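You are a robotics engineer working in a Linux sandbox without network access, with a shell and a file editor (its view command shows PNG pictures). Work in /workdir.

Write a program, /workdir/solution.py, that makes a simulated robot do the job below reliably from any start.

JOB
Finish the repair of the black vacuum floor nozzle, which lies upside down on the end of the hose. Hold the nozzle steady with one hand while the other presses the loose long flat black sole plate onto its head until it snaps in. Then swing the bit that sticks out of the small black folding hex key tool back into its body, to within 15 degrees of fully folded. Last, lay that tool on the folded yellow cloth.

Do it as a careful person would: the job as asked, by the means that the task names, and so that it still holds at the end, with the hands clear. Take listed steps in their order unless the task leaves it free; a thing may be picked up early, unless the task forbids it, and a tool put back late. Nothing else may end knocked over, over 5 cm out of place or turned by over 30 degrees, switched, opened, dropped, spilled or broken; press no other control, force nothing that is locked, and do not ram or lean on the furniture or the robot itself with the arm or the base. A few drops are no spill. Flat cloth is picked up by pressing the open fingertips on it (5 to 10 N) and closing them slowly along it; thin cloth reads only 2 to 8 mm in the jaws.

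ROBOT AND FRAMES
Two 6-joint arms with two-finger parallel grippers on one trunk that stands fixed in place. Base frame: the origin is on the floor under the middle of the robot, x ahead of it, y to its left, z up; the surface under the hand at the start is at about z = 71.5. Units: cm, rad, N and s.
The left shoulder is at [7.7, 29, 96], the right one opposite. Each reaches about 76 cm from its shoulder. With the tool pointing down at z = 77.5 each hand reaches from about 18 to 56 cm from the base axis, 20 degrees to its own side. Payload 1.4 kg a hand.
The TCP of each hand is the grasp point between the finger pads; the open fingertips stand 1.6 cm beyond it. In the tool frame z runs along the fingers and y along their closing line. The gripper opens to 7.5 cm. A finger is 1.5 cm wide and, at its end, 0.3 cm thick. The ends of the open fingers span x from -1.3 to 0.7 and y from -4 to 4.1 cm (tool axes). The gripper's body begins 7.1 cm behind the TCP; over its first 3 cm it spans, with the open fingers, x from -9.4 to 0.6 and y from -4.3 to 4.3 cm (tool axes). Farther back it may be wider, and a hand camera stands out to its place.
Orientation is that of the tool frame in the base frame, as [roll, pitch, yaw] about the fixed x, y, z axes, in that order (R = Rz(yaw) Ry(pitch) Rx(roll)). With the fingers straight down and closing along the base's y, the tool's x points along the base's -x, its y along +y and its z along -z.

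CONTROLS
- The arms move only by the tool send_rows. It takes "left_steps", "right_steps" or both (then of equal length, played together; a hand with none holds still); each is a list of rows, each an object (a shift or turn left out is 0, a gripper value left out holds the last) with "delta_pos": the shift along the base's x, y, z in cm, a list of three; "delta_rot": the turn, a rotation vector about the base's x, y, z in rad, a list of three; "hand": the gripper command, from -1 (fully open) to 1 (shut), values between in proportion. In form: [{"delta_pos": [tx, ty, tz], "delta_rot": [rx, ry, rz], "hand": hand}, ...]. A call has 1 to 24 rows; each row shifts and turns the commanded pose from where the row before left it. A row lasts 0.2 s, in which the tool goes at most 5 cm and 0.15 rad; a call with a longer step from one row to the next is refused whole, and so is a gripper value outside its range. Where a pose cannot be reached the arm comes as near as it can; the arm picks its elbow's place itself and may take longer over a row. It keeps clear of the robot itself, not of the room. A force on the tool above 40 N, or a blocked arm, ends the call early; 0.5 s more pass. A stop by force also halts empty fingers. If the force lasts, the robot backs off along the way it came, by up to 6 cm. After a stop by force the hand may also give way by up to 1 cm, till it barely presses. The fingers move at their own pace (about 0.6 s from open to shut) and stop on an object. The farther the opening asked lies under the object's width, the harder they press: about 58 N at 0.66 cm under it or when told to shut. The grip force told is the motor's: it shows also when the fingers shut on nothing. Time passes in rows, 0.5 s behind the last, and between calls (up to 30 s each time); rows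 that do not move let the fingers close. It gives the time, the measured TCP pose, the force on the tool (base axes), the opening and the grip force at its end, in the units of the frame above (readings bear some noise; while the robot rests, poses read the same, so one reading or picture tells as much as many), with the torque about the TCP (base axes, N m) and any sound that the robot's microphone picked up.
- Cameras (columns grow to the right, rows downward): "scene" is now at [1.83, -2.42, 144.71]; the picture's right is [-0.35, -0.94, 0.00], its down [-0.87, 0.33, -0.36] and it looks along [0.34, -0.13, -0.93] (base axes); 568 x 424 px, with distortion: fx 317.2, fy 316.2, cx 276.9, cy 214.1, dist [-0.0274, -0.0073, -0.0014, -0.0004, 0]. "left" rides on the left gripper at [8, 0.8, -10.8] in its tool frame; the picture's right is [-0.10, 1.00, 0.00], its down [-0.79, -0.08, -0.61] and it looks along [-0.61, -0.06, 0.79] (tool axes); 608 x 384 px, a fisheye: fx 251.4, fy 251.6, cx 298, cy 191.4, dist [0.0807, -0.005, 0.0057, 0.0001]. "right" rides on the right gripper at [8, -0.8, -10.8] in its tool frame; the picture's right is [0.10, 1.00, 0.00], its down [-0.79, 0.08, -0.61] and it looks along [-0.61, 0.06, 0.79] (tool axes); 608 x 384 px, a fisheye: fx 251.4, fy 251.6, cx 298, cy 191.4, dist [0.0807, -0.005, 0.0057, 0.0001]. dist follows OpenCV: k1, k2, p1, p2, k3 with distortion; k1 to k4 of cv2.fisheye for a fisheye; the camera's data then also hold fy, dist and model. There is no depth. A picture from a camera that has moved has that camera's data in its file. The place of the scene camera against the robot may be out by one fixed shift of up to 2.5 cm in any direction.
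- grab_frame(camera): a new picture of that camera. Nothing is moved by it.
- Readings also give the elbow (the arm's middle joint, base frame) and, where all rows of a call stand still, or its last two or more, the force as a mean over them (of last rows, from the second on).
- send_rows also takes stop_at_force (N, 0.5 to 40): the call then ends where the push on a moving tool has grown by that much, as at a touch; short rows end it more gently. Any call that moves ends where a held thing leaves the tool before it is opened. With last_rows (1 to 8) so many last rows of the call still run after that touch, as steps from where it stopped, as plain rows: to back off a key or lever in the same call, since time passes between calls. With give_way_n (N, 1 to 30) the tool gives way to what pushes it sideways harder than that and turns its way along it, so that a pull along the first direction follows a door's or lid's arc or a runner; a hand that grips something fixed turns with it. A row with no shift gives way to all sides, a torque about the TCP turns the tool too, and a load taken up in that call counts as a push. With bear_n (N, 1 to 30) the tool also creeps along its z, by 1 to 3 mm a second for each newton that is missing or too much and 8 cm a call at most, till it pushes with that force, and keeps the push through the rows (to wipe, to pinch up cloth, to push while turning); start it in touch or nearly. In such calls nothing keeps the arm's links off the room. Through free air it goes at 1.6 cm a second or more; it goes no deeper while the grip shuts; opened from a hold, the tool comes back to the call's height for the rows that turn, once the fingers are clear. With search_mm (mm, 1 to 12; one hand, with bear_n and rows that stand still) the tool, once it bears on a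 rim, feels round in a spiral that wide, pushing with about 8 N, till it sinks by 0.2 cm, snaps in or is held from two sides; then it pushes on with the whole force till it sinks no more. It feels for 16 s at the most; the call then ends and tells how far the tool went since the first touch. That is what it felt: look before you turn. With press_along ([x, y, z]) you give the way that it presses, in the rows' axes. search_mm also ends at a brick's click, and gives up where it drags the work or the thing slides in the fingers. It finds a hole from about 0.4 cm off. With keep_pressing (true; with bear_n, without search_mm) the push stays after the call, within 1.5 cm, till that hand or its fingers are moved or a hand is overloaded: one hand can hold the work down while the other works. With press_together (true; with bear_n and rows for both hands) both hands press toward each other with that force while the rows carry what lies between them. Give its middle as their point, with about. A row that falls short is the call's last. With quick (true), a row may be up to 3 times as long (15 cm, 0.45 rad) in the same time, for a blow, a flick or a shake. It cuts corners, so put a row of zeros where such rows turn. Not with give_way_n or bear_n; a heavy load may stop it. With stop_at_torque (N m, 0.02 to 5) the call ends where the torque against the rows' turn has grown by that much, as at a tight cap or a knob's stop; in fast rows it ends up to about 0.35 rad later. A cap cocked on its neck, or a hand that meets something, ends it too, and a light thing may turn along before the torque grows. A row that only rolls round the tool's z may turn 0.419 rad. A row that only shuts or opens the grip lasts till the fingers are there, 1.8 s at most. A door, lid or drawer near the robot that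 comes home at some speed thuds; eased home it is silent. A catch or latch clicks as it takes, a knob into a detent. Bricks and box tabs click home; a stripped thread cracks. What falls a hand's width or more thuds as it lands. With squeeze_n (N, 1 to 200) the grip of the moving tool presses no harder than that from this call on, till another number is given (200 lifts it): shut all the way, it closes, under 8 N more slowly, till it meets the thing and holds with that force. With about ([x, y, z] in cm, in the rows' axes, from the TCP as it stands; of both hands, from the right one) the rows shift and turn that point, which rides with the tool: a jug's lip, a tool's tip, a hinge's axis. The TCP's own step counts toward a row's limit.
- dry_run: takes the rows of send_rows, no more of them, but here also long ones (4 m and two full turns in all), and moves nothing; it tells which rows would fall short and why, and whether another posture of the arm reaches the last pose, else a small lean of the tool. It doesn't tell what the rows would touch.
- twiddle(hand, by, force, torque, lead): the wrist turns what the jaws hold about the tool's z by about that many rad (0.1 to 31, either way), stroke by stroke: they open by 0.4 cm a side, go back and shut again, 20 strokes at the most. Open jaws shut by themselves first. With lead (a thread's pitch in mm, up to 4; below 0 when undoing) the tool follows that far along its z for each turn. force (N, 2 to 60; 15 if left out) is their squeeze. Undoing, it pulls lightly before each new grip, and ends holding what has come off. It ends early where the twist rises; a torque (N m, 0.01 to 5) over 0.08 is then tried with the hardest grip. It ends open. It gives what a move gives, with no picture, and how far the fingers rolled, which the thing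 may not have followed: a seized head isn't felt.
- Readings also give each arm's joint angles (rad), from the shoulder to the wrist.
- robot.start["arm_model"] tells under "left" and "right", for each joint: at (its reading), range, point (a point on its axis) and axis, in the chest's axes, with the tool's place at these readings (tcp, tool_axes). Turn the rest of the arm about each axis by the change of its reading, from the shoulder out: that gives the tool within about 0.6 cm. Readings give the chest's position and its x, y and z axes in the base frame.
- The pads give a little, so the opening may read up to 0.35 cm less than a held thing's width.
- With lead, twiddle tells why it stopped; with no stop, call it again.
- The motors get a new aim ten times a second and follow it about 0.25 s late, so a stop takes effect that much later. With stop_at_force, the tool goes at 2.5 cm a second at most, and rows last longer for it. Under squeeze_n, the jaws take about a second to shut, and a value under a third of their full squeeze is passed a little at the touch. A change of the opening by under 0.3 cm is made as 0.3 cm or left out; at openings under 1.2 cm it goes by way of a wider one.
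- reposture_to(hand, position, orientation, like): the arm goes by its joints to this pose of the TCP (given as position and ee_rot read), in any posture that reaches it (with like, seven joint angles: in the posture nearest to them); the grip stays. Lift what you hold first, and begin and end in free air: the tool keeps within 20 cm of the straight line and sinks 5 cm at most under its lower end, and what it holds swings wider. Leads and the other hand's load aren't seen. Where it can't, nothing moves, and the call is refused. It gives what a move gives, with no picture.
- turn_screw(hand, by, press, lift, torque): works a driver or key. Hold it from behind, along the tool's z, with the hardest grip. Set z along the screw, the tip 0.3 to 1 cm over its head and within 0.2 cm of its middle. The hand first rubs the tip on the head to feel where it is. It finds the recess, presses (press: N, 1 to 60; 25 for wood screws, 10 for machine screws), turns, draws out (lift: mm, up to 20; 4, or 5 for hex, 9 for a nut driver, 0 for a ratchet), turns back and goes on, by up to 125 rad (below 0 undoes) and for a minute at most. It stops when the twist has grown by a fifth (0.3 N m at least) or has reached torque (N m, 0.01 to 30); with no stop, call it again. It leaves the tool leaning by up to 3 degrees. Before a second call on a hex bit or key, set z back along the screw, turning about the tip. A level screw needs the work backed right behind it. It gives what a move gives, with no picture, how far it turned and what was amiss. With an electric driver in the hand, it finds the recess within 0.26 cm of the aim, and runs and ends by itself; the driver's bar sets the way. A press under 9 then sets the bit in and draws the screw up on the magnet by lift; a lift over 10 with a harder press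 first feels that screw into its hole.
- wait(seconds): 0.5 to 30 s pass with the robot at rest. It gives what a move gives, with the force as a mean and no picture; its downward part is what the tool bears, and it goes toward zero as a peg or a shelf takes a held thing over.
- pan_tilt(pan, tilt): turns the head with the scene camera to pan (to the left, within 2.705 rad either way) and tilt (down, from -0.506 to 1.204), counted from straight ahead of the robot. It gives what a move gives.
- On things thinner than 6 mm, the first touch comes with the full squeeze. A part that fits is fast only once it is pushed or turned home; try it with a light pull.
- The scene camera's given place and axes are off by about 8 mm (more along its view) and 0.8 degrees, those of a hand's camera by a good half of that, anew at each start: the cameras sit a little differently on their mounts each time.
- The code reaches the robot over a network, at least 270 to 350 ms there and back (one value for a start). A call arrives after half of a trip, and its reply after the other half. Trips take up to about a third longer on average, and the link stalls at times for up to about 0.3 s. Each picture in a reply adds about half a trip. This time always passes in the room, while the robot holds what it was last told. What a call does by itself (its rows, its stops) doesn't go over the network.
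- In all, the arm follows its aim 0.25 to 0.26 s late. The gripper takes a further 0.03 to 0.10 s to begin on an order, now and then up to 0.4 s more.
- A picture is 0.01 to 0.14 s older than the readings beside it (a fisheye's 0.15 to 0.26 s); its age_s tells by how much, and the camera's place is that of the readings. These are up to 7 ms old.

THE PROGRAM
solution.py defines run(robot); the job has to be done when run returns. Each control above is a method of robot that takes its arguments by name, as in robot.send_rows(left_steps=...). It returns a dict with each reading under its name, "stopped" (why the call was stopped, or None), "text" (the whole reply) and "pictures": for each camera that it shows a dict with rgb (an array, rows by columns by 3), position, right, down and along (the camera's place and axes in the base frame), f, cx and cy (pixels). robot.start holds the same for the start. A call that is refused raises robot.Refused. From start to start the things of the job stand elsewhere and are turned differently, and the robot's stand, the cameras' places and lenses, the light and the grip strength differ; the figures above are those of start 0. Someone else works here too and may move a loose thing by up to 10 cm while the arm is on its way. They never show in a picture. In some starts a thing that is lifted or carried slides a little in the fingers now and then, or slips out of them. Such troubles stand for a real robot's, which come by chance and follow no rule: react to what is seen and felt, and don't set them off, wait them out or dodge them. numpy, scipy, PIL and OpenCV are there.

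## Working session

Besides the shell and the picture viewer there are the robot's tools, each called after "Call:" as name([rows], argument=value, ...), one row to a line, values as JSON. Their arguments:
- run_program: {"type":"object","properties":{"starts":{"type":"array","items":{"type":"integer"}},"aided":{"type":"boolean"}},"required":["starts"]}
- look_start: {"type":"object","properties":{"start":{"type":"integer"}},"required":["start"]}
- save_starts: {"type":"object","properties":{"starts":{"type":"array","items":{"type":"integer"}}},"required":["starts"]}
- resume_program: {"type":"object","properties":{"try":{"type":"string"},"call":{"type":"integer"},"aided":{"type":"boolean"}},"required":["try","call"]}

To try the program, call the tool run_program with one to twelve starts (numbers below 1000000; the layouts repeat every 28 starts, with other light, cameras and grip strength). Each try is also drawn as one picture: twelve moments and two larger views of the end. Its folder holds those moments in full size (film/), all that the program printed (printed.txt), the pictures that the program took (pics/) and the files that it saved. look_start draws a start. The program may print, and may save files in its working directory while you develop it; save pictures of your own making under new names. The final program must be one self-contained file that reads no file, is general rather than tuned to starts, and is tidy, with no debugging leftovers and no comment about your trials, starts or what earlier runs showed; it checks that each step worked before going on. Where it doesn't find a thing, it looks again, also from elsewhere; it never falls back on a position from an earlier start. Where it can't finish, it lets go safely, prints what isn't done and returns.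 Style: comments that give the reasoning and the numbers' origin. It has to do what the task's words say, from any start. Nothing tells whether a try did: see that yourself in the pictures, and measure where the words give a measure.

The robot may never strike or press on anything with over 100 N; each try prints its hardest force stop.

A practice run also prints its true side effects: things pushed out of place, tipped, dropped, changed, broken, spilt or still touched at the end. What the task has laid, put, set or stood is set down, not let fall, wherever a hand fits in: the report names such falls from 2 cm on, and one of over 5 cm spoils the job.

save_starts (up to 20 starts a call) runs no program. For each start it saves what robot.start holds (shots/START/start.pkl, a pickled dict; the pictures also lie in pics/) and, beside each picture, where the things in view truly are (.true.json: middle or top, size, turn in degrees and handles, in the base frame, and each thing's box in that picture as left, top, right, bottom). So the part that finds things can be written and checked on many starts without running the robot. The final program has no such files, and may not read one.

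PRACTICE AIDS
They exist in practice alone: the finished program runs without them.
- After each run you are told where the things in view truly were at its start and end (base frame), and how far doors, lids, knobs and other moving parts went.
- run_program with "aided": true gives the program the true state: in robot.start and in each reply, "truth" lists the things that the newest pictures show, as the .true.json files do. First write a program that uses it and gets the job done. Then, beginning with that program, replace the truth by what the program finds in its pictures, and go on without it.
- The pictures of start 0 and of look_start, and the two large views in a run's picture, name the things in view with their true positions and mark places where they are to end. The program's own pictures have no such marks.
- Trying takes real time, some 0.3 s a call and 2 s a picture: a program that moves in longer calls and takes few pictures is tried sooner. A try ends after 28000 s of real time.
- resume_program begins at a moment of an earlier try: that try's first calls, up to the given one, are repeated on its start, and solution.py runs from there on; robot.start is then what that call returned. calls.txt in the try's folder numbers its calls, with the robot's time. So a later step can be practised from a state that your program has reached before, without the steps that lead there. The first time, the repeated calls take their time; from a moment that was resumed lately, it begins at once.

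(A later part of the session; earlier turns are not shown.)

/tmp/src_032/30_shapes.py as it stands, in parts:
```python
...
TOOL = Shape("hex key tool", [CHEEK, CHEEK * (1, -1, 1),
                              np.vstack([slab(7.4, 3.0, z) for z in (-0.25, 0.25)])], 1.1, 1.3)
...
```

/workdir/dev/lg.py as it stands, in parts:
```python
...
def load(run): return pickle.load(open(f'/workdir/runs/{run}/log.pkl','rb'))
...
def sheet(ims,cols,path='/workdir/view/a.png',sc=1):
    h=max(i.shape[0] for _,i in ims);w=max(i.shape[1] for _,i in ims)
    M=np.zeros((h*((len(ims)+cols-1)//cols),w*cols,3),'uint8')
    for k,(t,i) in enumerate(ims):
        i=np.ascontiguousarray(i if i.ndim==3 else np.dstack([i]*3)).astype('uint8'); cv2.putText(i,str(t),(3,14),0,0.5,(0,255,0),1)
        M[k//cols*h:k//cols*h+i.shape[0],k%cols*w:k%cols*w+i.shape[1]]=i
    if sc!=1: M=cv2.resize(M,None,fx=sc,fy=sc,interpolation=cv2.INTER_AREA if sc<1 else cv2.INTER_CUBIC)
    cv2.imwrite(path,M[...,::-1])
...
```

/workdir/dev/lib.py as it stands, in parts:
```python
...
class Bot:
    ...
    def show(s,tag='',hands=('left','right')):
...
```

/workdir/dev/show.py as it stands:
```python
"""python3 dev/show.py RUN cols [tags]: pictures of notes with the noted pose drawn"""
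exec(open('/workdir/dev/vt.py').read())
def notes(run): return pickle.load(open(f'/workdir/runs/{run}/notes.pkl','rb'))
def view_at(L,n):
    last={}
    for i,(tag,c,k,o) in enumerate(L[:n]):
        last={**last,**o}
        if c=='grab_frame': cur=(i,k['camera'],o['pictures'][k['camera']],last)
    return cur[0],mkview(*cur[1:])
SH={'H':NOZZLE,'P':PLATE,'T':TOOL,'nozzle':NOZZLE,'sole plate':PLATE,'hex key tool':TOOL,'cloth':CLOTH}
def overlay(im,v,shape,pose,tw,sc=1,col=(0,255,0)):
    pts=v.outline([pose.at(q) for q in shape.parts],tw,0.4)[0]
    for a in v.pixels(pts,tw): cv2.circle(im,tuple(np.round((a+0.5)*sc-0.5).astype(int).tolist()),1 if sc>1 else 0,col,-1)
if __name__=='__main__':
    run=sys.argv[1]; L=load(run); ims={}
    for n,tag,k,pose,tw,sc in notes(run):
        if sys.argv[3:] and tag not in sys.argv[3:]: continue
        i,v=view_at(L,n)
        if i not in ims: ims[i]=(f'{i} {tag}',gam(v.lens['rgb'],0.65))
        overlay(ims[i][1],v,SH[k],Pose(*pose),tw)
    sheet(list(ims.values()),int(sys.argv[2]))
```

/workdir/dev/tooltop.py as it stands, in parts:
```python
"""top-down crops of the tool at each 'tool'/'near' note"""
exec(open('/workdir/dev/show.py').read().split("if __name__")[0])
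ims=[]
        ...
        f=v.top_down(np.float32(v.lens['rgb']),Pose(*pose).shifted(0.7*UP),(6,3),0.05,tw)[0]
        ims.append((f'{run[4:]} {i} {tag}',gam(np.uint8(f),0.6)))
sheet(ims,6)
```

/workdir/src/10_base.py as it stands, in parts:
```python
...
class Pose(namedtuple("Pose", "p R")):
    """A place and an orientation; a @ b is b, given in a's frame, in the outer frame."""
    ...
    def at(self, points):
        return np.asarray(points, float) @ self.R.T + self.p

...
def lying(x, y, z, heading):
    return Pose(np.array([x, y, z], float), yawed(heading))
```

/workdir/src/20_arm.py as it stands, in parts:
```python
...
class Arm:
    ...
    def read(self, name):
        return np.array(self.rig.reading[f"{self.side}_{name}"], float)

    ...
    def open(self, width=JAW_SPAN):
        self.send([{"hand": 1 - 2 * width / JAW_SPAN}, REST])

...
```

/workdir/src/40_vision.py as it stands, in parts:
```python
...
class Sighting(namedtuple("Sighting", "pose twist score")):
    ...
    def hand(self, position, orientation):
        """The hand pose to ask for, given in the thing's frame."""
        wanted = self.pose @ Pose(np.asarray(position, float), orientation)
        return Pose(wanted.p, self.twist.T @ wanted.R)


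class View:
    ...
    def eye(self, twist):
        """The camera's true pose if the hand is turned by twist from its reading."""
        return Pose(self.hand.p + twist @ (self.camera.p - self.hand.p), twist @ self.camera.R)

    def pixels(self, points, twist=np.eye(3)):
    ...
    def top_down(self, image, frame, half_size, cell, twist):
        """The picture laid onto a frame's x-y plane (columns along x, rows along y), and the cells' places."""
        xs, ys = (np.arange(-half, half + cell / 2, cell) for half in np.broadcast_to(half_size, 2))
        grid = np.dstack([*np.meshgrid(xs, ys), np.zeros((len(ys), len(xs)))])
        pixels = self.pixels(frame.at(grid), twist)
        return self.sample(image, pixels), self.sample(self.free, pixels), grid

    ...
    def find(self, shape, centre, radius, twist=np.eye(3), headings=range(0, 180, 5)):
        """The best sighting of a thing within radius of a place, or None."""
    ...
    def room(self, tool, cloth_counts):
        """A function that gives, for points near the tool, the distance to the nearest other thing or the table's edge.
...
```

Call:
run_program(starts=[9,1,3,16,27,6], aided=true)

```text
start 9: the program ran to its end; ended at 344 s after 220 calls; force stops 0; side effects: none; picture: runs/033_start9/film.png
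truly, at the start (base frame, cm): vacuum floor nozzle middle [45.2, 2.1, 73.5], turned 105.0 degrees; nozzle head middle [53.7, 6.5, 72.8], turned to 0.0 degrees (shut -14.0, open 14.0); folding hex key tool middle [62.5, -10.3, 72.6], turned -11.0 degrees; folded cleaning cloth middle [39.6, -24.0, 72.5], turned -135.0 degrees; vacuum hose handle middle [30.8, -9.4, 73.4], turned 105.0 degrees; near nozzle wheel middle [46.4, 6.9, 74.4], turned to 0.0 degrees (shut 0.0, open 360.0); plastic chip middle [15.2, -22.7, 71.6], turned -165.0 degrees; far nozzle wheel middle [51.4, -0.5, 74.4], turned to 0.0 degrees (shut 0.0, open 360.0); steel parts dish middle [44.2, -40.7, 72.3], turned -131.0 degrees; nozzle sole plate middle [63.0, 14.9, 72.0], turned -135.0 degrees
truly, at the end (base frame, cm): vacuum floor nozzle middle [45.3, 2.1, 73.5], turned 105.0 degrees; nozzle head middle [53.7, 6.5, 72.8], turned to 0.1 degrees (shut -14.0, open 14.0); fold-out cross-head bit middle [36.8, -25.0, 74.3], turned to 13.0 degrees (shut 0.0, open 180.0); folding hex key tool middle [38.2, -24.8, 74.6], turned 107.0 degrees; folded cleaning cloth middle [39.5, -24.0, 72.5], turned -135.0 degrees; two millimetre hex key middle [36.5, -26.2, 74.7], turned to 1.9 degrees (shut 0.0, open 180.0); three millimetre hex key middle [35.9, -24.5, 74.6], turned to 5.4 degrees (shut 0.0, open 180.0); steel parts dish middle [44.2, -40.7, 72.3], turned -131.0 degrees; six millimetre hex key middle [40.1, -23.6, 74.6], turned to 3.8 degrees (shut 0.0, open 180.0); plastic chip middle [15.2, -22.7, 71.6], turned -165.0 degrees; vacuum hose handle middle [30.8, -9.4, 73.4], turned 105.0 degrees
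truly, parts that move: nozzle head turns from -14 (shut) to 14 (open) degrees: 0 at the start, 0 to 0.1 on the way, 0.1 at the end; near nozzle wheel turns from 0 (shut) to 360 (open) degrees: 0 at the start, 0 to 0 on the way, 0 at the end; far nozzle wheel turns from 0 (shut) to 360 (open) degrees: 0 at the start, 0 to 0 on the way, 0 at the end; fold-out cross-head bit turns from 0 (shut) to 180 (open) degrees: 178 at the start, 12.9 to 180 on the way, 13 at the end; three millimetre hex key turns from 0 (shut) to 180 (open) degrees: 0 at the start, 0 to 5.4 on the way, 5.4 at the end; five millimetre hex key turns from 0 (shut) to 180 (open) degrees: 0 at the start, 0 to 1.1 on the way, 1.1 at the end; six millimetre hex key turns from 0 (shut) to 180 (open) degrees: 0 at the start, 0 to 3.8 on the way, 3.8 at the end; dust cup release button slides from 0 (shut) to 3 (open) mm: -0 at the start, -0 to -0 on the way, -0 at the end
folding the bit: stopped in row 4 (right hand): the held thing left the tool; the commanded pose is now the measured one
Done: the sole plate is snapped in, and the folded tool lies on the cloth.

start 1: the program ran to its end; ended at 309 s after 196 calls; force stops 0; side effects: none; picture: runs/033_start1/film.png
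truly, at the start (base frame, cm): vacuum floor nozzle middle [45.2, 2.1, 73.5], turned 105.0 degrees; nozzle head middle [53.7, 6.5, 72.8], turned to 0.0 degrees (shut -14.0, open 14.0); folding hex key tool middle [57.2, -12.9, 72.6], turned 37.0 degrees; folded cleaning cloth middle [39.6, -24.0, 72.5], turned -135.0 degrees; vacuum hose handle middle [30.8, -9.4, 73.4], turned 105.0 degrees; steel parts dish middle [44.2, -40.7, 72.3], turned -131.0 degrees; plastic chip middle [15.2, -22.7, 71.6], turned -165.0 degrees; near nozzle wheel middle [46.4, 6.9, 74.4], turned to 0.0 degrees (shut 0.0, open 360.0); six millimetre hex key middle [58.9, -14.2, 72.7], turned to 0.0 degrees (shut 0.0, open 180.0); far nozzle wheel middle [51.4, -0.5, 74.4], turned to 0.0 degrees (shut 0.0, open 360.0); black hand vacuum plug middle [71.1, -28.6, 73.4], turned 110.0 degrees
truly, at the end (base frame, cm): vacuum floor nozzle middle [45.3, 2.0, 73.5], turned 105.0 degrees; nozzle head middle [53.7, 6.5, 72.8], turned to 0.1 degrees (shut -14.0, open 14.0); fold-out cross-head bit middle [36.6, -23.6, 74.3], turned to 12.8 degrees (shut 0.0, open 180.0); folding hex key tool middle [38.0, -23.6, 74.6], turned 98.0 degrees; folded cleaning cloth middle [39.6, -23.5, 72.5], turned -135.0 degrees; two millimetre hex key middle [36.1, -24.8, 74.7], turned to 0.1 degrees (shut 0.0, open 180.0); steel parts dish middle [44.2, -40.7, 72.3], turned -131.0 degrees; three millimetre hex key middle [35.8, -23.0, 74.7], turned to 0.1 degrees (shut 0.0, open 180.0); five millimetre hex key middle [40.1, -23.7, 74.7], turned to 0.1 degrees (shut 0.0, open 180.0); six millimetre hex key middle [40.0, -22.8, 74.7], turned to 0.1 degrees (shut 0.0, open 180.0); plastic chip middle [15.2, -22.7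, 71.6], turned -165.0 degrees; vacuum hose handle middle [30.8, -9.5, 73.4], turned 105.0 degrees; near nozzle wheel middle [46.4, 6.9, 74.4], turned to 0.0 degrees (shut 0.0, open 360.0)
truly, parts that move: nozzle head turns from -14 (shut) to 14 (open) degrees: 0 at the start, 0 to 0.1 on the way, 0.1 at the end; near nozzle wheel turns from 0 (shut) to 360 (open) degrees: 0 at the start, 0 to 0 on the way, 0 at the end; six millimetre hex key turns from 0 (shut) to 180 (open) degrees: 0 at the start, 0 to 0.1 on the way, 0.1 at the end; far nozzle wheel turns from 0 (shut) to 360 (open) degrees: 0 at the start, 0 to 0 on the way, 0 at the end; hand vacuum switch turns from -11 (shut) to 11 (open) degrees: -11 at the start, -11 to -11 on the way, -11 at the end; fold-out cross-head bit turns from 0 (shut) to 180 (open) degrees: 178 at the start, 12.7 to 180 on the way, 12.8 at the end; two millimetre hex key turns from 0 (shut) to 180 (open) degrees: 0 at the start, 0 to 0.1 on the way, 0.1 at the end; three millimetre hex key turns from 0 (shut) to 180 (open) degrees: 0 at the start, 0 to 0.1 on the way, 0.1 at the end
Done: the sole plate is snapped in, and the folded tool lies on the cloth.

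start 3: the program ran to its end; ended at 307 s after 201 calls; force stops 0; side effects: none; picture: runs/033_start3/film.png
truly, at the start (base frame, cm): vacuum floor nozzle middle [45.2, 2.1, 73.5], turned 105.0 degrees; nozzle head middle [53.7, 6.5, 72.8], turned to 0.0 degrees (shut -14.0, open 14.0); fold-out cross-head bit middle [53.1, -23.9, 72.5], turned to 178.0 degrees (shut 0.0, open 180.0); folding hex key tool middle [55.6, -19.3, 72.6], turned 153.0 degrees; folded cleaning cloth middle [39.6, -24.0, 72.5], turned -135.0 degrees; vacuum hose handle middle [30.8, -9.4, 73.4], turned 105.0 degrees; six millimetre hex key middle [56.1, -17.2, 72.7], turned to 0.0 degrees (shut 0.0, open 180.0); five millimetre hex key middle [56.9, -17.6, 72.7], turned to 0.0 degrees (shut 0.0, open 180.0); steel parts dish middle [44.2, -40.7, 72.3], turned -131.0 degrees; plastic chip middle [15.2, -22.7, 71.6], turned -165.0 degrees; far nozzle wheel middle [51.4, -0.5, 74.4], turned to 0.0 degrees (shut 0.0, open 360.0); grit crumb by the sockets middle [52.2, -41.3, 71.8], turned 157.0 degrees; grit crumb by the sockets middle [48.3, -46.1, 71.8], turned 77.0 degrees; near nozzle wheel middle [46.4, 6.9, 74.4], turned to 0.0 degrees (shut 0.0, open 360.0); black hand vacuum plug middle [71.1, -28.6, 73.4], turned 110.0 degrees; nozzle sole plate middle [63.0, 14.9, 72.0], turned -135.0 degrees
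truly, at the end (base frame, cm): vacuum floor nozzle middle [45.5, 2.1, 73.5], turned 100.0 degrees; nozzle head middle [54.4, 5.7, 72.8], turned to -0.0 degrees (shut -14.0, open 14.0); folding hex key tool middle [40.7, -24.3, 74.6], turned -71.0 degrees; folded cleaning cloth middle [39.7, -24.2, 72.5], turned -135.0 degrees; six millimetre hex key middle [38.9, -25.6, 74.7], turned to 0.1 degrees (shut 0.0, open 180.0); five millimetre hex key middle [38.6, -24.7, 74.7], turned to 0.1 degrees (shut 0.0, open 180.0); steel parts dish middle [44.2, -40.7, 72.3], turned -131.0 degrees; four millimetre hex key middle [38.4, -24.1, 74.7], turned to 0.1 degrees (shut 0.0, open 180.0); vacuum hose handle middle [30.5, -8.8, 73.4], turned 104.0 degrees; near nozzle wheel middle [47.1, 6.8, 74.4], turned to -0.0 degrees (shut 0.0, open 360.0)
truly, parts that move: nozzle head turns from -14 (shut) to 14 (open) degrees: 0 at the start, 0 to 0.1 on the way, -0 at the end; fold-out cross-head bit turns from 0 (shut) to 180 (open) degrees: 178 at the start, 11.9 to 180 on the way, 12 at the end; six millimetre hex key turns from 0 (shut) to 180 (open) degrees: 0 at the start, 0 to 0.1 on the way, 0.1 at the end; five millimetre hex key turns from 0 (shut) to 180 (open) degrees: 0 at the start, 0 to 0.1 on the way, 0.1 at the end; far nozzle wheel turns from 0 (shut) to 360 (open) degrees: 0 at the start, 0 to 0 on the way, -0 at the end; near nozzle wheel turns from 0 (shut) to 360 (open) degrees: 0 at the start, 0 to 0 on the way, -0 at the end; hand vacuum switch turns from -11 (shut) to 11 (open) degrees: -11 at the start, -11 to -11 on the way, -11 at the end; four millimetre hex key turns from 0 (shut) to 180 (open) degrees: 0 at the start, 0 to 0.1 on the way, 0.1 at the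 end
Done: the sole plate is snapped in, and the folded tool lies on the cloth.

start 16: the program ran to its end; ended at 316 s after 218 calls; force stops 0; side effects: none; picture: runs/033_start16/film.png
truly, at the start (base frame, cm): vacuum floor nozzle middle [41.7, -1.5, 73.5], turned 105.0 degrees; nozzle head middle [50.2, 2.9, 72.8], turned to 0.0 degrees (shut -14.0, open 14.0); fold-out cross-head bit middle [54.2, -17.3, 72.5], turned to 178.0 degrees (shut 0.0, open 180.0); folding hex key tool middle [59.4, -16.9, 72.6], turned 97.0 degrees; folded cleaning cloth middle [36.1, -27.6, 72.5], turned -135.0 degrees; vacuum hose handle middle [27.3, -13.0, 73.4], turned 105.0 degrees; far nozzle wheel middle [47.9, -4.0, 74.4], turned to 0.0 degrees (shut 0.0, open 360.0); near nozzle wheel middle [42.9, 3.4, 74.4], turned to 0.0 degrees (shut 0.0, open 360.0); steel parts dish middle [40.7, -44.2, 72.3], turned -131.0 degrees; black hand vacuum plug middle [67.5, -32.2, 73.4], turned 110.0 degrees
truly, at the end (base frame, cm): vacuum floor nozzle middle [41.7, -1.2, 73.5], turned 105.0 degrees; nozzle head middle [50.1, 3.2, 72.8], turned to -0.0 degrees (shut -14.0, open 14.0); fold-out cross-head bit middle [33.9, -27.1, 74.3], turned to 13.0 degrees (shut 0.0, open 180.0); folding hex key tool middle [35.4, -27.1, 74.6], turned 96.0 degrees; folded cleaning cloth middle [36.0, -27.3, 72.5], turned -135.0 degrees; two millimetre hex key middle [33.4, -28.3, 74.7], turned to 0.2 degrees (shut 0.0, open 180.0); three millimetre hex key middle [33.2, -26.4, 74.7], turned to 0.4 degrees (shut 0.0, open 180.0); steel parts dish middle [40.7, -44.2, 72.3], turned -131.0 degrees; five millimetre hex key middle [37.5, -27.2, 74.7], turned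 to 0.1 degrees (shut 0.0, open 180.0); six millimetre hex key middle [37.4, -26.3, 74.7], turned to 0.1 degrees (shut 0.0, open 180.0); vacuum hose handle middle [27.3, -12.8, 73.4], turned 105.0 degrees; plastic chip middle [25.9, -4.8, 71.6], turned -165.0 degrees
truly, parts that move: nozzle head turns from -14 (shut) to 14 (open) degrees: 0 at the start, 0 to 0 on the way, -0 at the end; fold-out cross-head bit turns from 0 (shut) to 180 (open) degrees: 178 at the start, 12.9 to 180 on the way, 13 at the end; far nozzle wheel turns from 0 (shut) to 360 (open) degrees: 0 at the start, 0 to 0 on the way, 0 at the end; near nozzle wheel turns from 0 (shut) to 360 (open) degrees: 0 at the start, 0 to 0 on the way, 0 at the end; hand vacuum switch turns from -11 (shut) to 11 (open) degrees: -11 at the start, -11 to -11 on the way, -11 at the end; three millimetre hex key turns from 0 (shut) to 180 (open) degrees: 0 at the start, 0 to 0.4 on the way, 0.4 at the end; two millimetre hex key turns from 0 (shut) to 180 (open) degrees: 0 at the start, 0 to 0.2 on the way, 0.2 at the end; six millimetre hex key turns from 0 (shut) to 180 (open) degrees: 0 at the start, 0 to 0.1 on the way, 0.1 at the end
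Done: the sole plate is snapped in, and the folded tool lies on the cloth.

start 27: the program ran to its end; ended at 272 s after 167 calls; force stops 0; side effects: none; picture: runs/033_start27/film.png
truly, at the start (base frame, cm): vacuum floor nozzle middle [45.2, 2.1, 73.5], turned 105.0 degrees; nozzle head middle [53.7, 6.5, 72.8], turned to 0.0 degrees (shut -14.0, open 14.0); folding hex key tool middle [55.0, -11.9, 72.6], turned -49.0 degrees; folded cleaning cloth middle [39.6, -24.0, 72.5], turned -135.0 degrees; near nozzle wheel middle [46.4, 6.9, 74.4], turned to 0.0 degrees (shut 0.0, open 360.0); vacuum hose handle middle [30.8, -9.4, 73.4], turned 105.0 degrees; far nozzle wheel middle [51.4, -0.5, 74.4], turned to 0.0 degrees (shut 0.0, open 360.0); plastic chip middle [15.2, -22.7, 71.6], turned -165.0 degrees; six millimetre hex key middle [53.8, -13.7, 72.7], turned to 0.0 degrees (shut 0.0, open 180.0); nozzle sole plate middle [63.0, 14.9, 72.0], turned -135.0 degrees; steel parts dish middle [44.2, -40.7, 72.3], turned -131.0 degrees
truly, at the end (base frame, cm): vacuum floor nozzle middle [45.1, 2.4, 73.5], turned 105.0 degrees; nozzle head middle [53.6, 6.8, 72.8], turned to -0.0 degrees (shut -14.0, open 14.0); fold-out cross-head bit middle [41.3, -24.6, 74.3], turned to 12.6 degrees (shut 0.0, open 180.0); folding hex key tool middle [39.9, -24.7, 74.6], turned -78.0 degrees; folded cleaning cloth middle [39.7, -24.3, 72.5], turned -135.0 degrees; six millimetre hex key middle [38.0, -25.7, 74.7], turned to 0.1 degrees (shut 0.0, open 180.0); five millimetre hex key middle [37.8, -24.8, 74.7], turned to 0.1 degrees (shut 0.0, open 180.0); four millimetre hex key middle [37.7, -24.2, 74.7], turned to 0.1 degrees (shut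 0.0, open 180.0); steel parts dish middle [44.2, -40.7, 72.3], turned -131.0 degrees; vacuum hose handle middle [30.8, -9.2, 73.4], turned 106.0 degrees
truly, parts that move: nozzle head turns from -14 (shut) to 14 (open) degrees: 0 at the start, 0 to 0.1 on the way, -0 at the end; near nozzle wheel turns from 0 (shut) to 360 (open) degrees: 0 at the start, 0 to 0 on the way, 0 at the end; far nozzle wheel turns from 0 (shut) to 360 (open) degrees: 0 at the start, 0 to 0 on the way, 0 at the end; six millimetre hex key turns from 0 (shut) to 180 (open) degrees: 0 at the start, 0 to 0.1 on the way, 0.1 at the end; fold-out cross-head bit turns from 0 (shut) to 180 (open) degrees: 178 at the start, 12.5 to 180 on the way, 12.6 at the end; four millimetre hex key turns from 0 (shut) to 180 (open) degrees: 0 at the start, 0 to 0.1 on the way, 0.1 at the end; five millimetre hex key turns from 0 (shut) to 180 (open) degrees: 0 at the start, 0 to 0.1 on the way, 0.1 at the end; three millimetre hex key turns from 0 (shut) to 180 (open) degrees: 0 at the start, 0 to 0.1 on the way, 0.1 at the end
Done: the sole plate is snapped in, and the folded tool lies on the cloth.

start 6: the program ran to its end; ended at 378 s after 249 calls; force stops 0; side effects: multitool on the floor; multitool was dropped, not set down; folding hex key tool was let fall 71 cm into its place; picture: runs/033_start6/film.png
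truly, at the start (base frame, cm): vacuum floor nozzle middle [48.8, -1.5, 73.5], turned 105.0 degrees; nozzle head middle [57.2, 2.9, 72.8], turned to 0.0 degrees (shut -14.0, open 14.0); fold-out cross-head bit middle [51.7, -20.1, 72.5], turned to 178.0 degrees (shut 0.0, open 180.0); folding hex key tool middle [56.8, -18.8, 72.6], turned 106.0 degrees; folded cleaning cloth middle [43.1, -27.6, 72.5], turned -135.0 degrees; vacuum hose handle middle [34.3, -13.0, 73.4], turned 105.0 degrees; plastic chip middle [18.7, -26.2, 71.6], turned -165.0 degrees; far nozzle wheel middle [54.9, -4.0, 74.4], turned to 0.0 degrees (shut 0.0, open 360.0); steel parts dish middle [47.7, -44.2, 72.3], turned -131.0 degrees; near nozzle wheel middle [49.9, 3.4, 74.4], turned to 0.0 degrees (shut 0.0, open 360.0)
truly, at the end (base frame, cm): vacuum floor nozzle middle [50.2, -2.4, 73.5], turned 101.0 degrees; nozzle head middle [58.9, 1.5, 72.8], turned to -0.0 degrees (shut -14.0, open 14.0); folding hex key tool middle [37.9, -1.5, 1.1], turned -116.0 degrees; folded cleaning cloth middle [43.1, -27.6, 72.5], turned -135.0 degrees; steel parts dish middle [47.7, -44.2, 72.3], turned -131.0 degrees; vacuum hose handle middle [35.2, -13.2, 73.4], turned 103.0 degrees
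truly, parts that move: nozzle head turns from -14 (shut) to 14 (open) degrees: 0 at the start, -0.1 to 0.1 on the way, -0 at the end; fold-out cross-head bit turns from 0 (shut) to 180 (open) degrees: 178 at the start, 120.1 to 178 on the way, 174.4 at the end; far nozzle wheel turns from 0 (shut) to 360 (open) degrees: 0 at the start, 0 to 0 on the way, 0 at the end; near nozzle wheel turns from 0 (shut) to 360 (open) degrees: 0 at the start, 0 to 0 on the way, 0 at the end; hand vacuum switch turns from -11 (shut) to 11 (open) degrees: -11 at the start, -11 to -11 on the way, -11 at the end; three millimetre hex key turns from 0 (shut) to 180 (open) degrees: 0 at the start, 0 to 0.1 on the way, 0.1 at the end; six millimetre hex key turns from 0 (shut) to 180 (open) degrees: 0 at the start, 0 to 0.1 on the way, 0.1 at the end; five millimetre hex key turns from 0 (shut) to 180 (open) degrees: 0 at the start, 0 to 0.1 on the way, 0.1 at the end
folding the bit: there is no room on the table to fold the bit
folding the bit: the right hand does not see the hex key tool near [34.  5. 73.]
folding the bit: the right hand does not see the hex key tool near [ 28. -17.  72.]
folding the bit: the right hand does not see the hex key tool near [ 28. -16.  72.]
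folding the bit: the right hand does not see the hex key tool near [ 28. -17.  72.]
folding the bit: the right hand does not see the hex key tool near [ 28. -17.  72.]
folding the bit: the right hand does not see the hex key tool near [ 28. -17.  72.]
folding the bit: the right hand does not see the hex key tool near [ 28. -17.  72.]
folding the bit: the right hand does not see the hex key tool near [ 28. -17.  72.]
folding the bit: the right hand does not see the hex key tool near [ 28. -17.  72.]
Not done: folding the bit, laying the tool on the cloth.
```

```bash
cd /workdir; cat runs/033_start6/out.txt | head -90
```

```text
4 scene nozzle 0.94 [59.11  2.53 73.21] -55.1 tw [ 0. -0.  0.] err [ 1.38  1.38 -0.89] 0.9
6 scene sole plate 0.85 [68.08 10.97 70.93] 126.4 tw [-0.  0. -0.] 
10 neck nozzle 0.70 [58.57  5.09 73.62] -57.9 tw [-1.8 -1.7 -0.2] err [-1.05  2.36 -0.48] -1.9
23 over sole plate 0.86 [66.88 10.15 71.58] -58.2 tw [-0.6  0.3 -0.2] err [ 1.25 -0.39  0.08] -2.2
23 over nozzle 0.81 [56.72  3.74 74.18] -58.0 tw [-0.6  0.3 -0.2] err [ 0.67 -0.55  0.08] -2.0
grip [-6.   0.   1.6] [  0. -38.   0.]
26 bare nozzle 0.82 [56.95  3.85 74.51] -57.9 tw [ 1.4  0.3 -0.2] err [ 0.71 -0.3   0.41] -2.0
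26 bare sole plate 0.81 [68.28 10.37 71.91] -57.4 tw [ 1.4  0.3 -0.2] err [1.85 0.9  0.41] -1.4
28 pre sole plate 0.83 [66.96 10.66 71.62] -57.9 tw [ 0.1  0.9 -0.1] err [ 0.87 -0.04  0.12] -1.9
touch [-6.18 -0.16  1.72] [-6.   0.   1.6]
held 0.75 [-6.13 -0.01  1.62] [-1.03  0.7   0.64]
41 held sole plate 0.75 [64.52  9.26 75.32] -58.9 tw [-0.9  1.6 -0.1] err [ 0.87 -0.19  0.32] -1.9
54 top nozzle 0.89 [57.01  3.72 74.23] -58.3 tw [ 1.2 -0.2 -0.1] err [ 0.85 -0.32  0.13] -2.3
54 top TRUE plate in head [-0.28 -0.05 -0.2 ] -0.0
   marks [-0.3   1.05] 0.92 [-12.   -0.4] 0.94
   offset [-0.25 -0.23 -0.2 ]
   nudge -0.5 [0.25 0.26 0.  ]
   touch at [-19.86 -16.41  15.29]
74 top nozzle 0.86 [57.02  3.88 74.3 ] -58.0 tw [ 0.4  0.1 -0.2] err [ 0.72 -0.22  0.2 ] -2.1
74 top TRUE plate in head [ 0.03  0.22 -0.2 ] -0.0
   marks [0.   1.35] 0.89 [-11.65  -0.15] 0.93
   offset [0.1  0.02 0.1 ]
   touch at [-22.02 -13.83   0.2 ]
82 !! ['press_plate', 'fit_plate'] snap None
   press [-1.23 -0.4   2.02] [-4.   1.1 21.4] snap
90 top nozzle 0.74 [56.93  3.95 74.22] -58.0 tw [-0.2  0.1 -0.2] err [ 0.56 -0.34  0.12] -2.0
90 top TRUE plate in head [ 0.   0.  -0.1] -0.0
   marks [0.  1.2] 0.92 [-11.55  -0.25] 0.9
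   offset [ 0.2  -0.08 -0.05]
100 scene hex key tool 0.82 [ 58.29 -16.75  72.38] 16.3 tw [-0. -0.  0.] err [-2.   -1.56 -0.22] 0.3
104 tool hex key tool 0.77 [ 58.12 -17.4   72.54] 14.8 tw [-1.7  0.3  0.7] err [-1.66 -0.99 -0.06] -1.2
   bit [-0.    0.37] (np.True_, np.True_)
folding the bit: there is no room on the table to fold the bit
111 scene hex key tool 0.81 [ 58.26 -16.71  72.41] 14.8 tw [-0. -0.  0.] err [-1.98 -1.61 -0.19] -1.2
115 tool hex key tool 0.77 [ 58.29 -17.35  72.55] 15.6 tw [-1.6 -0.6  1.6] err [-1.84 -0.98 -0.05] -0.4
   bit [0.   0.43] (np.True_, np.True_)
   spot [47.29 -9.35 72.55] -63 4.1236434 15.519051 46.15128711172451 6
122 near hex key tool 0.74 [ 58.31 -17.49  72.33] -164.5 tw [1.3 0.7 1.6] err [-1.81 -0.84 -0.27] -0.5
   felt [ 0.03 -0.04  0.47] [-5.5 -1.6  8.7]
137 setdown TRUE bit 177.9 ([48.6, -11.3, 72.7], -153.0, 5)
144 tool hex key tool 0.78 [50.   -9.18 72.16] 117.8 tw [-0.2  2.3  1.8] err [-1.13  2.18 -0.44] -0.2
   bit [0.03 0.48] (np.True_, np.True_)
   spot [34.    4.82 72.16] -39 5.3552523 0.2625 44.66785905495957 18
155 near hex key tool 0.73 [ 49.79 -11.57  72.32] -62.3 tw [-0.7 -3.6  1.8] err [ 0.88  0.88 -0.28] -0.3
   felt [0.01 0.12 0.5 ] [3.1 2.3 6.5]
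171 start TRUE bit 177.9 ([33.0, 5.7, 81.8], -130.0, 86)
172 flat TRUE bit 120.1 ([33.0, 4.8, 72.8], -128.0, 3)
173 !! ['open', 'fold_on_table'] thud, thud None
175 released TRUE bit 174.4 ([37.9, -1.5, 1.1], -116.0, 1)
folding the bit: the right hand does not see the hex key tool near [34.  5. 73.]
183 scene hex key tool 0.50 [ 28.2  -16.76  72.45] 73.0 tw [-0.  0. -0.] err [ -2.03 -17.97  71.35] -81.0
folding the bit: the right hand does not see the hex key tool near [ 28. -17.  72.]
191 scene hex key tool 0.47 [ 28.3  -16.36  72.46] 73.4 tw [-0.  0. -0.] err [ -2.11 -17.57  71.36] -80.6
folding the bit: the right hand does not see the hex key tool near [ 28. -16.  72.]
199 scene hex key tool 0.50 [ 28.19 -16.72  72.43] 73.1 tw [-0.  0. -0.] err [ -2.06 -17.93  71.33] -80.9
folding the bit: the right hand does not see the hex key tool near [ 28. -17.  72.]
207 scene hex key tool 0.51 [ 28.12 -17.03  72.44] 73.8 tw [-0.  0. -0.] err [ -1.99 -18.25  71.34] -80.2
folding the bit: the right hand does not see the hex key tool near [ 28. -17.  72.]
217 scene hex key tool 0.48 [ 27.84 -16.75  72.46] 73.8 tw [-0.  0. -0.] err [ -2.35 -18.12  71.36] -80.2
folding the bit: the right hand does not see the hex key tool near [ 28. -17.  72.]
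225 scene hex key tool 0.53 [ 28.13 -16.9   72.44] 73.8 tw [-0.  0. -0.] err [ -2.03 -18.13  71.34] -80.2
folding the bit: the right hand does not see the hex key tool near [ 28. -17.  72.]
234 scene hex key tool 0.47 [ 28.19 -16.76  72.45] 73.5 tw [-0.  0. -0.] err [ -2.04 -17.97  71.35] -80.5
folding the bit: the right hand does not see the hex key tool near [ 28. -17.  72.]
242 scene hex key tool 0.50 [ 28.19 -16.83  72.43] 73.2 tw [-0.  0. -0.] err [ -2.   -18.03  71.33] -80.8
folding the bit: the right hand does not see the hex key tool near [ 28. -17.  72.]
Not done: folding the bit, laying the tool on the cloth.
```

View /workdir/runs/033_start6/film.png

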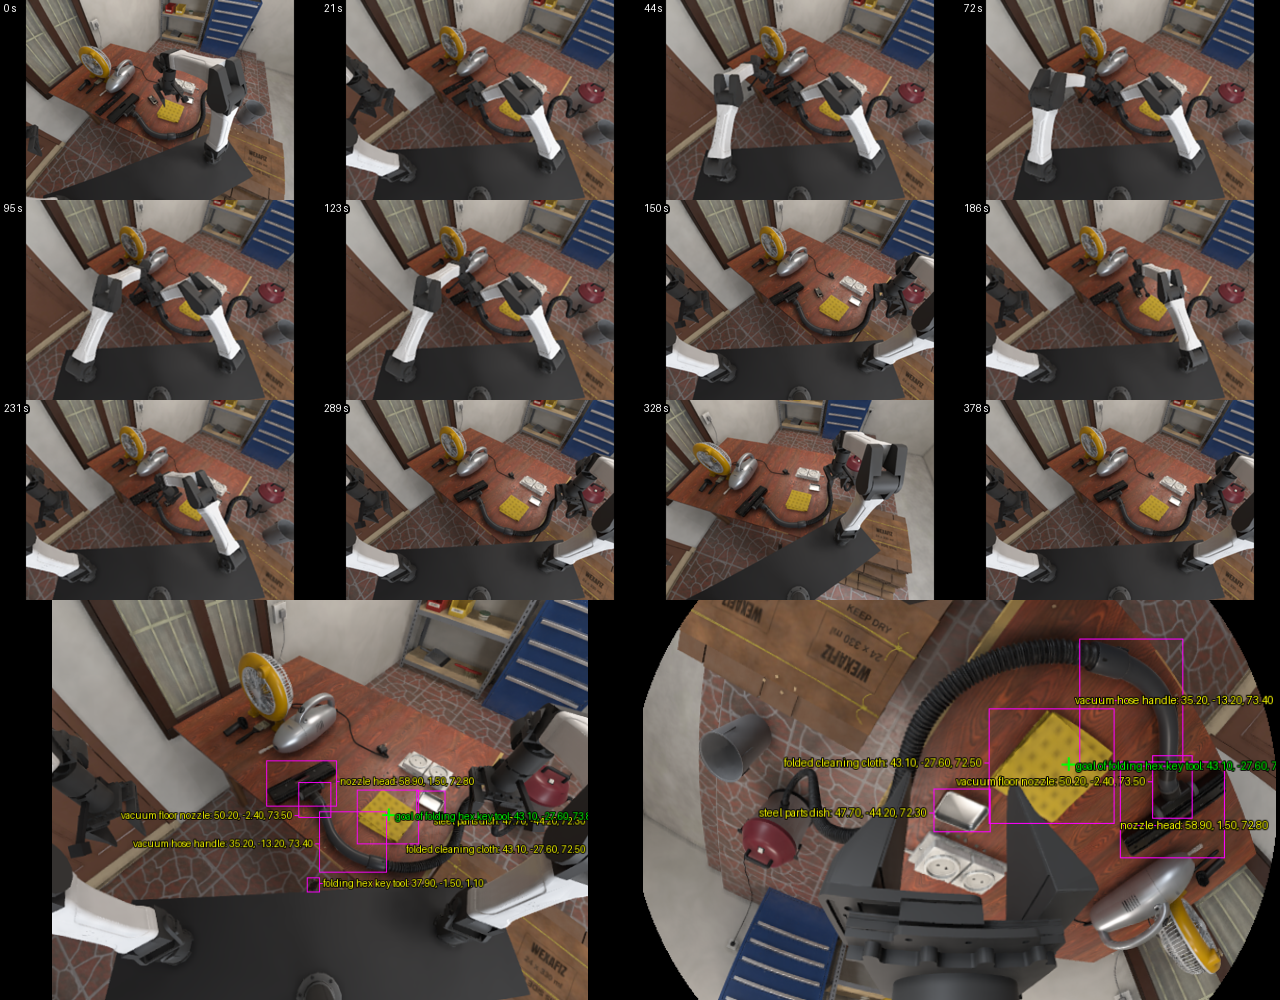

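```bash
cd /workdir; cat dev/calls.py; python3 dev/calls.py 033_start6 119 146 right 'nozzle head' 'folding hex key tool' | cut -c1-260; cat > dev/roommap.py <<'E'
exec(open('/workdir/dev/show.py').read().split("if __name__")[0])
ims=[]
for run in sys.argv[1:]:
    L=load(run)
    for n,tag,k,pose,tw,sc in notes(run):
        if tag!='scene' or k!='hex key tool': continue
        i,v=view_at(L,n); P=Pose(*pose)
        rough=v.find(TOOL,P.p,6); P=rough.pose
        fr=lying(45,-15,72.5,-90)
        f,_,g=v.top_down(np.float32(v.lens['rgb']),fr,(30,30),0.15,np.eye(3))
        pts=fr.at(g).reshape(-1,3); room=v.room(P,True)
        r=np.concatenate([room(pts[a:a+20000]) for a in range(0,len(pts),20000)]).reshape(g.shape[:2])
        im=gam(np.uint8(f),0.7); im[(r>0.01)&(r<0.5)]=(0,255,0); im[(r>3.9)&(r<4.1)]=(0,255,255)
        rad=np.linalg.norm(pts[:,:2]-(6,-30),axis=1).reshape(r.shape); im[abs(rad-48)<0.1]=(255,255,255)
        ims.append((f'{run[4:]} {i}',im[::-1].copy())); break
sheet(ims,3)
E
python3 dev/roommap.py 033_start6 033_start9 033_start16 032_start2 032_start0 032_start23
```

```text
"""python3 dev/calls.py RUN from to side [thing ...]"""
exec(open('/workdir/dev/vt.py').read())
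L=load(sys.argv[1]); side=sys.argv[4]
for i in range(int(sys.argv[2]),int(sys.argv[3])):
    tag,n,k,o=L[i]
    if side+'_position' not in o: continue
    R=Rotation.from_euler('xyz',o[side+'_ee_rot']).as_matrix()
    ts=[(tru(o,x) or {}) for x in sys.argv[5:]] if 'truth' in o else []
    print(i,tag[:28],np.array(o[side+'_position']),'z',R[:,2],'F',np.array(o[side+'_force']),o[side+'_width'],*[(t.get('centre'),t.get('yaw'),t.get('tilt',t.get('now'))) for t in ts if t])
121 travel<last_look [ 58.43 -17.38  78.86] z [ 0.33  0.11 -0.94] F [-7.3 -1.2  1. ] 6.03 ([56.9, 4.6, 72.8], None, 0.1) ([56.8, -18.8, 72.6], 106.0, 1)
123 settle<grasp_tool [ 58.23 -17.48  75.15] z [ 0.31  0.1  -0.94] F [-12.3  -2.2   2.2] 6.03 ([56.9, 4.6, 72.8], None, 0.1) ([56.8, -18.8, 72.6], 106.0, 1)
124 settle<grasp_tool [ 58.33 -17.38  73.83] z [ 0.31  0.1  -0.94] F [-2.3 -0.5  1.3] 6.03 ([56.9, 4.6, 72.8], None, 0.1) ([56.8, -18.8, 72.6], 106.0, 1)
125 grasp_tool<fold_bit [ 58.27 -17.46  73.3 ] z [ 0.31  0.1  -0.95] F [-5.5 -1.6  8.7] 6.03 ([56.9, 4.6, 72.8], None, 0.1) ([56.8, -18.8, 72.6], 106.0, 1)
126 shut<grasp_tool [ 58.38 -17.4   73.34] z [ 0.31  0.1  -0.94] F [-0.6  0.   7.3] 4.06 ([56.9, 4.6, 72.8], None, 0.1) ([56.6, -18.2, 72.6], 107.0, 1)
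127 rise<carry_tool [ 56.87 -17.77  73.55] z [ 0.26  0.09 -0.96] F [ 9.6  1.9 -3.5] 4.06 ([56.9, 4.6, 72.8], None, 0.1) ([55.0, -18.6, 72.7], 107.0, 2)
128 rise<carry_tool [ 56.17 -17.94  76.93] z [ 0.23  0.08 -0.97] F [ 0.  -0.4 -3.1] 4.06 ([56.9, 4.6, 72.8], None, 0.1) ([54.3, -18.8, 76.1], 107.0, 4)
129 rise<carry_tool [ 56.07 -17.96  77.52] z [ 0.23  0.08 -0.97] F [-0.2  0.7 -3.4] 4.06 ([56.9, 4.6, 72.8], None, 0.1) ([54.2, -18.8, 76.7], 107.0, 4)
130 travel<carry_tool [47.21 -9.69 78.32] z [-0.17  0.32 -0.93] F [ 6.2  2.1 -2.7] 4.06 ([56.9, 4.6, 72.8], None, 0.1) ([48.4, -11.7, 77.3], -153.0, 6)
131 settle<set_down [47.69 -9.15 75.56] z [-0.14  0.34 -0.93] F [ 0.5 -0.1  0.3] 4.06 ([56.9, 4.6, 72.8], None, 0.1) ([48.9, -11.2, 74.7], -152.0, 5)
132 settle<set_down [46.97 -9.4  73.91] z [-0.17  0.32 -0.93] F [-4.2 -0.8 -0.5] 4.06 ([56.9, 4.6, 72.8], None, 0.1) ([48.2, -11.4, 73.0], -152.0, 6)
133 settle<set_down [47.06 -9.39 73.93] z [-0.17  0.33 -0.93] F [-3.3 -2.3 -0.6] 4.06 ([56.9, 4.6, 72.8], None, 0.1) ([48.3, -11.3, 73.0], -152.0, 6)
134 settle<set_down [47.13 -9.36 73.94] z [-0.16  0.33 -0.93] F [-1.8 -0.2 -2. ] 4.06 ([56.9, 4.6, 72.8], None, 0.1) ([48.4, -11.3, 73.0], -152.0, 5)
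135 settle<set_down [47.15 -9.37 73.97] z [-0.16  0.33 -0.93] F [-2.4 -0.1 -3.2] 4.06 ([56.9, 4.6, 72.8], None, 0.1) ([48.4, -11.3, 73.0], -153.0, 5)
136 settle<set_down [47.21 -9.33 74.  ] z [-0.16  0.33 -0.93] F [-1.6 -0.1 -1.8] 4.06 ([56.9, 4.6, 72.8], None, 0.1) ([48.4, -11.3, 73.1], -153.0, 5)
137 set_down<fold_bit [47.39 -9.4  73.61] z [-0.16  0.33 -0.93] F [-4.6 -1.4  1. ] 4.06 ([56.9, 4.6, 72.8], None, 0.1) ([48.6, -11.3, 72.7], -153.0, 5)
138 open<set_down [47.38 -9.37 73.62] z [-0.16  0.32 -0.93] F [-2.1 -1.3  1.5] 5.95 ([56.9, 4.6, 72.8], None, 0.1) ([48.6, -11.2, 72.6], -153.0, 1)
139 rise<set_down [46.91 -9.52 77.22] z [-0.17  0.32 -0.93] F [-0.1 -0.3 -2.1] 5.95 ([56.9, 4.6, 72.8], None, 0.1) ([48.6, -11.2, 72.6], -152.0, 1)
140 rise<set_down [46.78 -9.58 78.04] z [-0.18  0.32 -0.93] F [ 1.2  0.  -2.5] 5.95 ([56.9, 4.6, 72.8], None, 0.1) ([48.6, -11.2, 72.6], -152.0, 1)
141 open<look_at_tool [46.79 -9.58 78.05] z [-0.18  0.32 -0.93] F [ 0.3  0.5 -1.7] 5.95 ([56.9, 4.6, 72.8], None, 0.1) ([48.6, -11.2, 72.6], -152.0, 1)
143 travel<look_at_tool [ 45.49 -10.39  82.31] z [ 0.28  0.16 -0.95] F [ 4.6  1.3 -0.4] 5.95 ([56.9, 4.6, 72.8], None, 0.1) ([48.6, -11.2, 72.6], -152.0, 1)
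```

View /workdir/view/a.png

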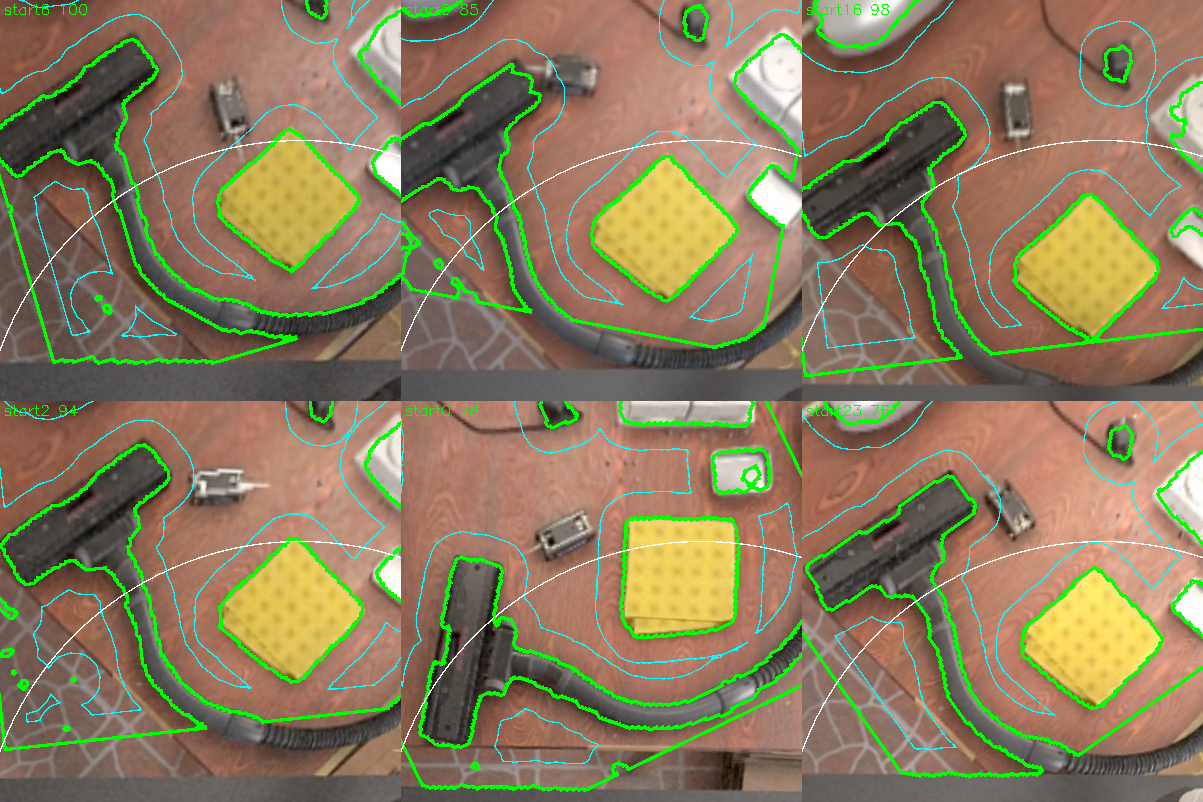

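```bash
cd /workdir; cat > dev/fing.py <<'E'
exec(open('/workdir/dev/show.py').read().split("if __name__")[0])
ims=[]
for run in sys.argv[1:]:
    L=load(run); c=0
    for n,tag,k,pose,tw,sc in notes(run):
        if tag!='near': continue
        i,v=view_at(L,n); im=cv2.resize(gam(v.lens['rgb'],0.6),None,fx=2,fy=2,interpolation=cv2.INTER_CUBIC)
        overlay(im,v,TOOL,Pose(*pose),tw,2)
        for s in (1,-1):
            for p in ((0,s*3.0,1.6),(0,s*3.0,0)):
                a=v.pixels(v.hand.at(p)); cv2.circle(im,tuple(np.round((a+0.5)*2-0.5).astype(int).tolist()),3,(0,255,255),-1)
        ims.append((f'{run[4:]} {i}',im[200:620,340:860].copy())); c+=1
        if c==2: break
sheet(ims,4)
E
python3 dev/fing.py 033_start6 033_start1 033_start3 033_start16; grep -h -A1 "near hex" runs/033*/out.txt | grep -v "^--" | cut -c1-120
```

```text
92 near hex key tool 0.68 [ 56.31 -12.    72.56] 129.2 tw [-0.2 -0.3  0.4] err [ 1.25  0.17 -0.04] 2.2
   felt [0.28 0.05 0.29] [2.3 1.  1.3]
127 near hex key tool 0.63 [46.31 -7.88 72.53] -62.9 tw [ 0.4 -2.1  0.7] err [-1.16 -0.35 -0.07] 3.1
   felt [-0.08 -0.17  0.23] [-1.6 -0.4  7.6]
150 near hex key tool 0.69 [ 47.61 -11.85  72.35] 116.4 tw [ 0.1 -0.5  1. ] err [ 0.02 -0.32 -0.25] 3.4
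   bridge [-0.19 -0.05  0.17] [-2.2 -1.2 14.8]
170 near hex key tool 0.68 [ 47.99 -11.83  72.63] 115.8 tw [ 0.6 -2.1  1.4] err [0.08 0.38 0.03] 3.8
   felt [-0.04  0.14  0.15] [-6.2 -1.6  3.8]
109 near hex key tool 0.73 [ 59.54 -16.64  73.24] -173.4 tw [ 3.7 -1.1 -0.1] err [-0.17 -0.24  0.64] -0.4
   felt [ 0.52  0.15 -0.11] [3.3 0.7 3.3]
150 near hex key tool 0.72 [ 47.99 -14.55  72.6 ] -70.7 tw [-2.2 -6.3 -0.1] err [-0.81  0.28 -0.  ] -0.7
   felt [-0.09 -0.37  0.01] [-1.5 -1.1  6.4]
176 near hex key tool 0.81 [ 47.91 -14.87  72.66] 110.6 tw [2.4 2.2 0.4] err [-0.63  0.13  0.06] 0.6
   bridge [-0.53 -0.16 -0.12] [ 0.8 -0.3 13.5]
196 near hex key tool 0.71 [ 48.02 -15.53  72.99] 109.4 tw [1.8 0.  0.5] err [-0.03  0.13  0.39] -0.6
   felt [-0.12  0.42 -0.08] [-2.8 -0.7  6.1]
98 near hex key tool 0.79 [ 55.18 -11.26  73.21] 41.8 tw [1.6 0.2 0.3] err [0.56 0.37 0.61] 0.8
   felt [-0.38  0.14  0.07] [-1.  -0.9  5.8]
125 near hex key tool 0.68 [47.65 -9.48 72.51] 116.2 tw [ 1.1 -1.2  0.1] err [-0.78  0.52 -0.09] 1.2
   bridge [-0.22 -0.06  0.02] [-2.4 -1.3 13.5]
145 near hex key tool 0.69 [47.07 -8.76 72.85] -63.7 tw [-1.3  0.7  0. ] err [-1.67  0.31  0.25] 1.3
   felt [-0.07 -0.34  0.08] [-3.4 -2.3  6.5]
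97 near hex key tool 0.72 [ 55.76 -19.34  74.01] -123.0 tw [-0.4 -2.7  0.4] err [-0.04  0.16  1.41] -6.0
   felt [ 0.74 -0.55 -0.78] [-0.4  0.1  4.4]
127 near hex key tool 0.76 [47.3  -8.91 73.78] -64.5 tw [-4.6 -3.7 -0.1] err [-0.69  0.77  1.18] -5.5
   felt [-0.09 -0.6  -0.16] [-0.8 -0.1  2.2]
157 near hex key tool 0.80 [45.75 -8.99 73.46] -61.7 tw [-4.7 -0.8  0.1] err [-0.83  0.74  0.86] -5.7
   bridge [-0.55 -0.32 -0.66] [ 0.5  0.9 11.5]
177 near hex key tool 0.73 [45.68 -9.14 73.96] -62.4 tw [-5.8 -1.6 -0.1] err [-0.75  0.6   1.36] -6.4
   felt [-0.11 -0.74 -0.72] [-1.6  0.1  3.8]
122 near hex key tool 0.74 [ 58.31 -17.49  72.33] -164.5 tw [1.3 0.7 1.6] err [-1.81 -0.84 -0.27] -0.5
   felt [ 0.03 -0.04  0.47] [-5.5 -1.6  8.7]
155 near hex key tool 0.73 [ 49.79 -11.57  72.32] -62.3 tw [-0.7 -3.6  1.8] err [ 0.88  0.88 -0.28] -0.3
   felt [0.01 0.12 0.5 ] [3.1 2.3 6.5]
92 near hex key tool 0.70 [ 62.22 -10.03  71.86] 74.0 tw [-2.3 -2.  -2.4] err [ 0.21  0.33 -0.74] -5.0
   bridge [-0.14 -0.03  0.55] [-1.2 -0.4 10.8]
107 near hex key tool 0.77 [ 59.65 -14.86  71.82] 73.1 tw [-1.  -2.3 -2.7] err [ 0.14  0.49 -0.78] -4.9
   bridge [-0.08 -0.04  0.63] [-6.4 -2.3 10.5]
130 near hex key tool 0.79 [ 59.3 -16.2  72. ] 65.0 tw [-0.7 -5.4 -5.5] err [-0.44  0.07 -0.6 ] -7.0
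   felt [-0.13  0.16  0.42] [ 2.8 -0.3  7.2]
157 near hex key tool 0.87 [ 55.8  -23.48  71.89] 46.0 tw [-0.2 -6.  -5.5] err [-0.34  0.   -0.71] -8.0
   felt [-0.24  0.13  0.43] [-6.6  0.3  8.8]
177 near hex key tool 0.71 [ 51.35 -33.55  72.14] 83.0 tw [-3.2 -1.2 -6.6] err [-0.03  0.65 -0.46] -9.0
   bridge [-0.14  0.04  0.27] [-1.8 -0.5 15. ]
197 near hex key tool 0.65 [ 51.61 -32.38  72.38] -95.4 tw [ 2.4 -0.2 -6.1] err [ 1.11 -0.15 -0.22] -7.4
   felt [-0.07 -0.2   0.29] [-6.6 -1.1  7.4]
```

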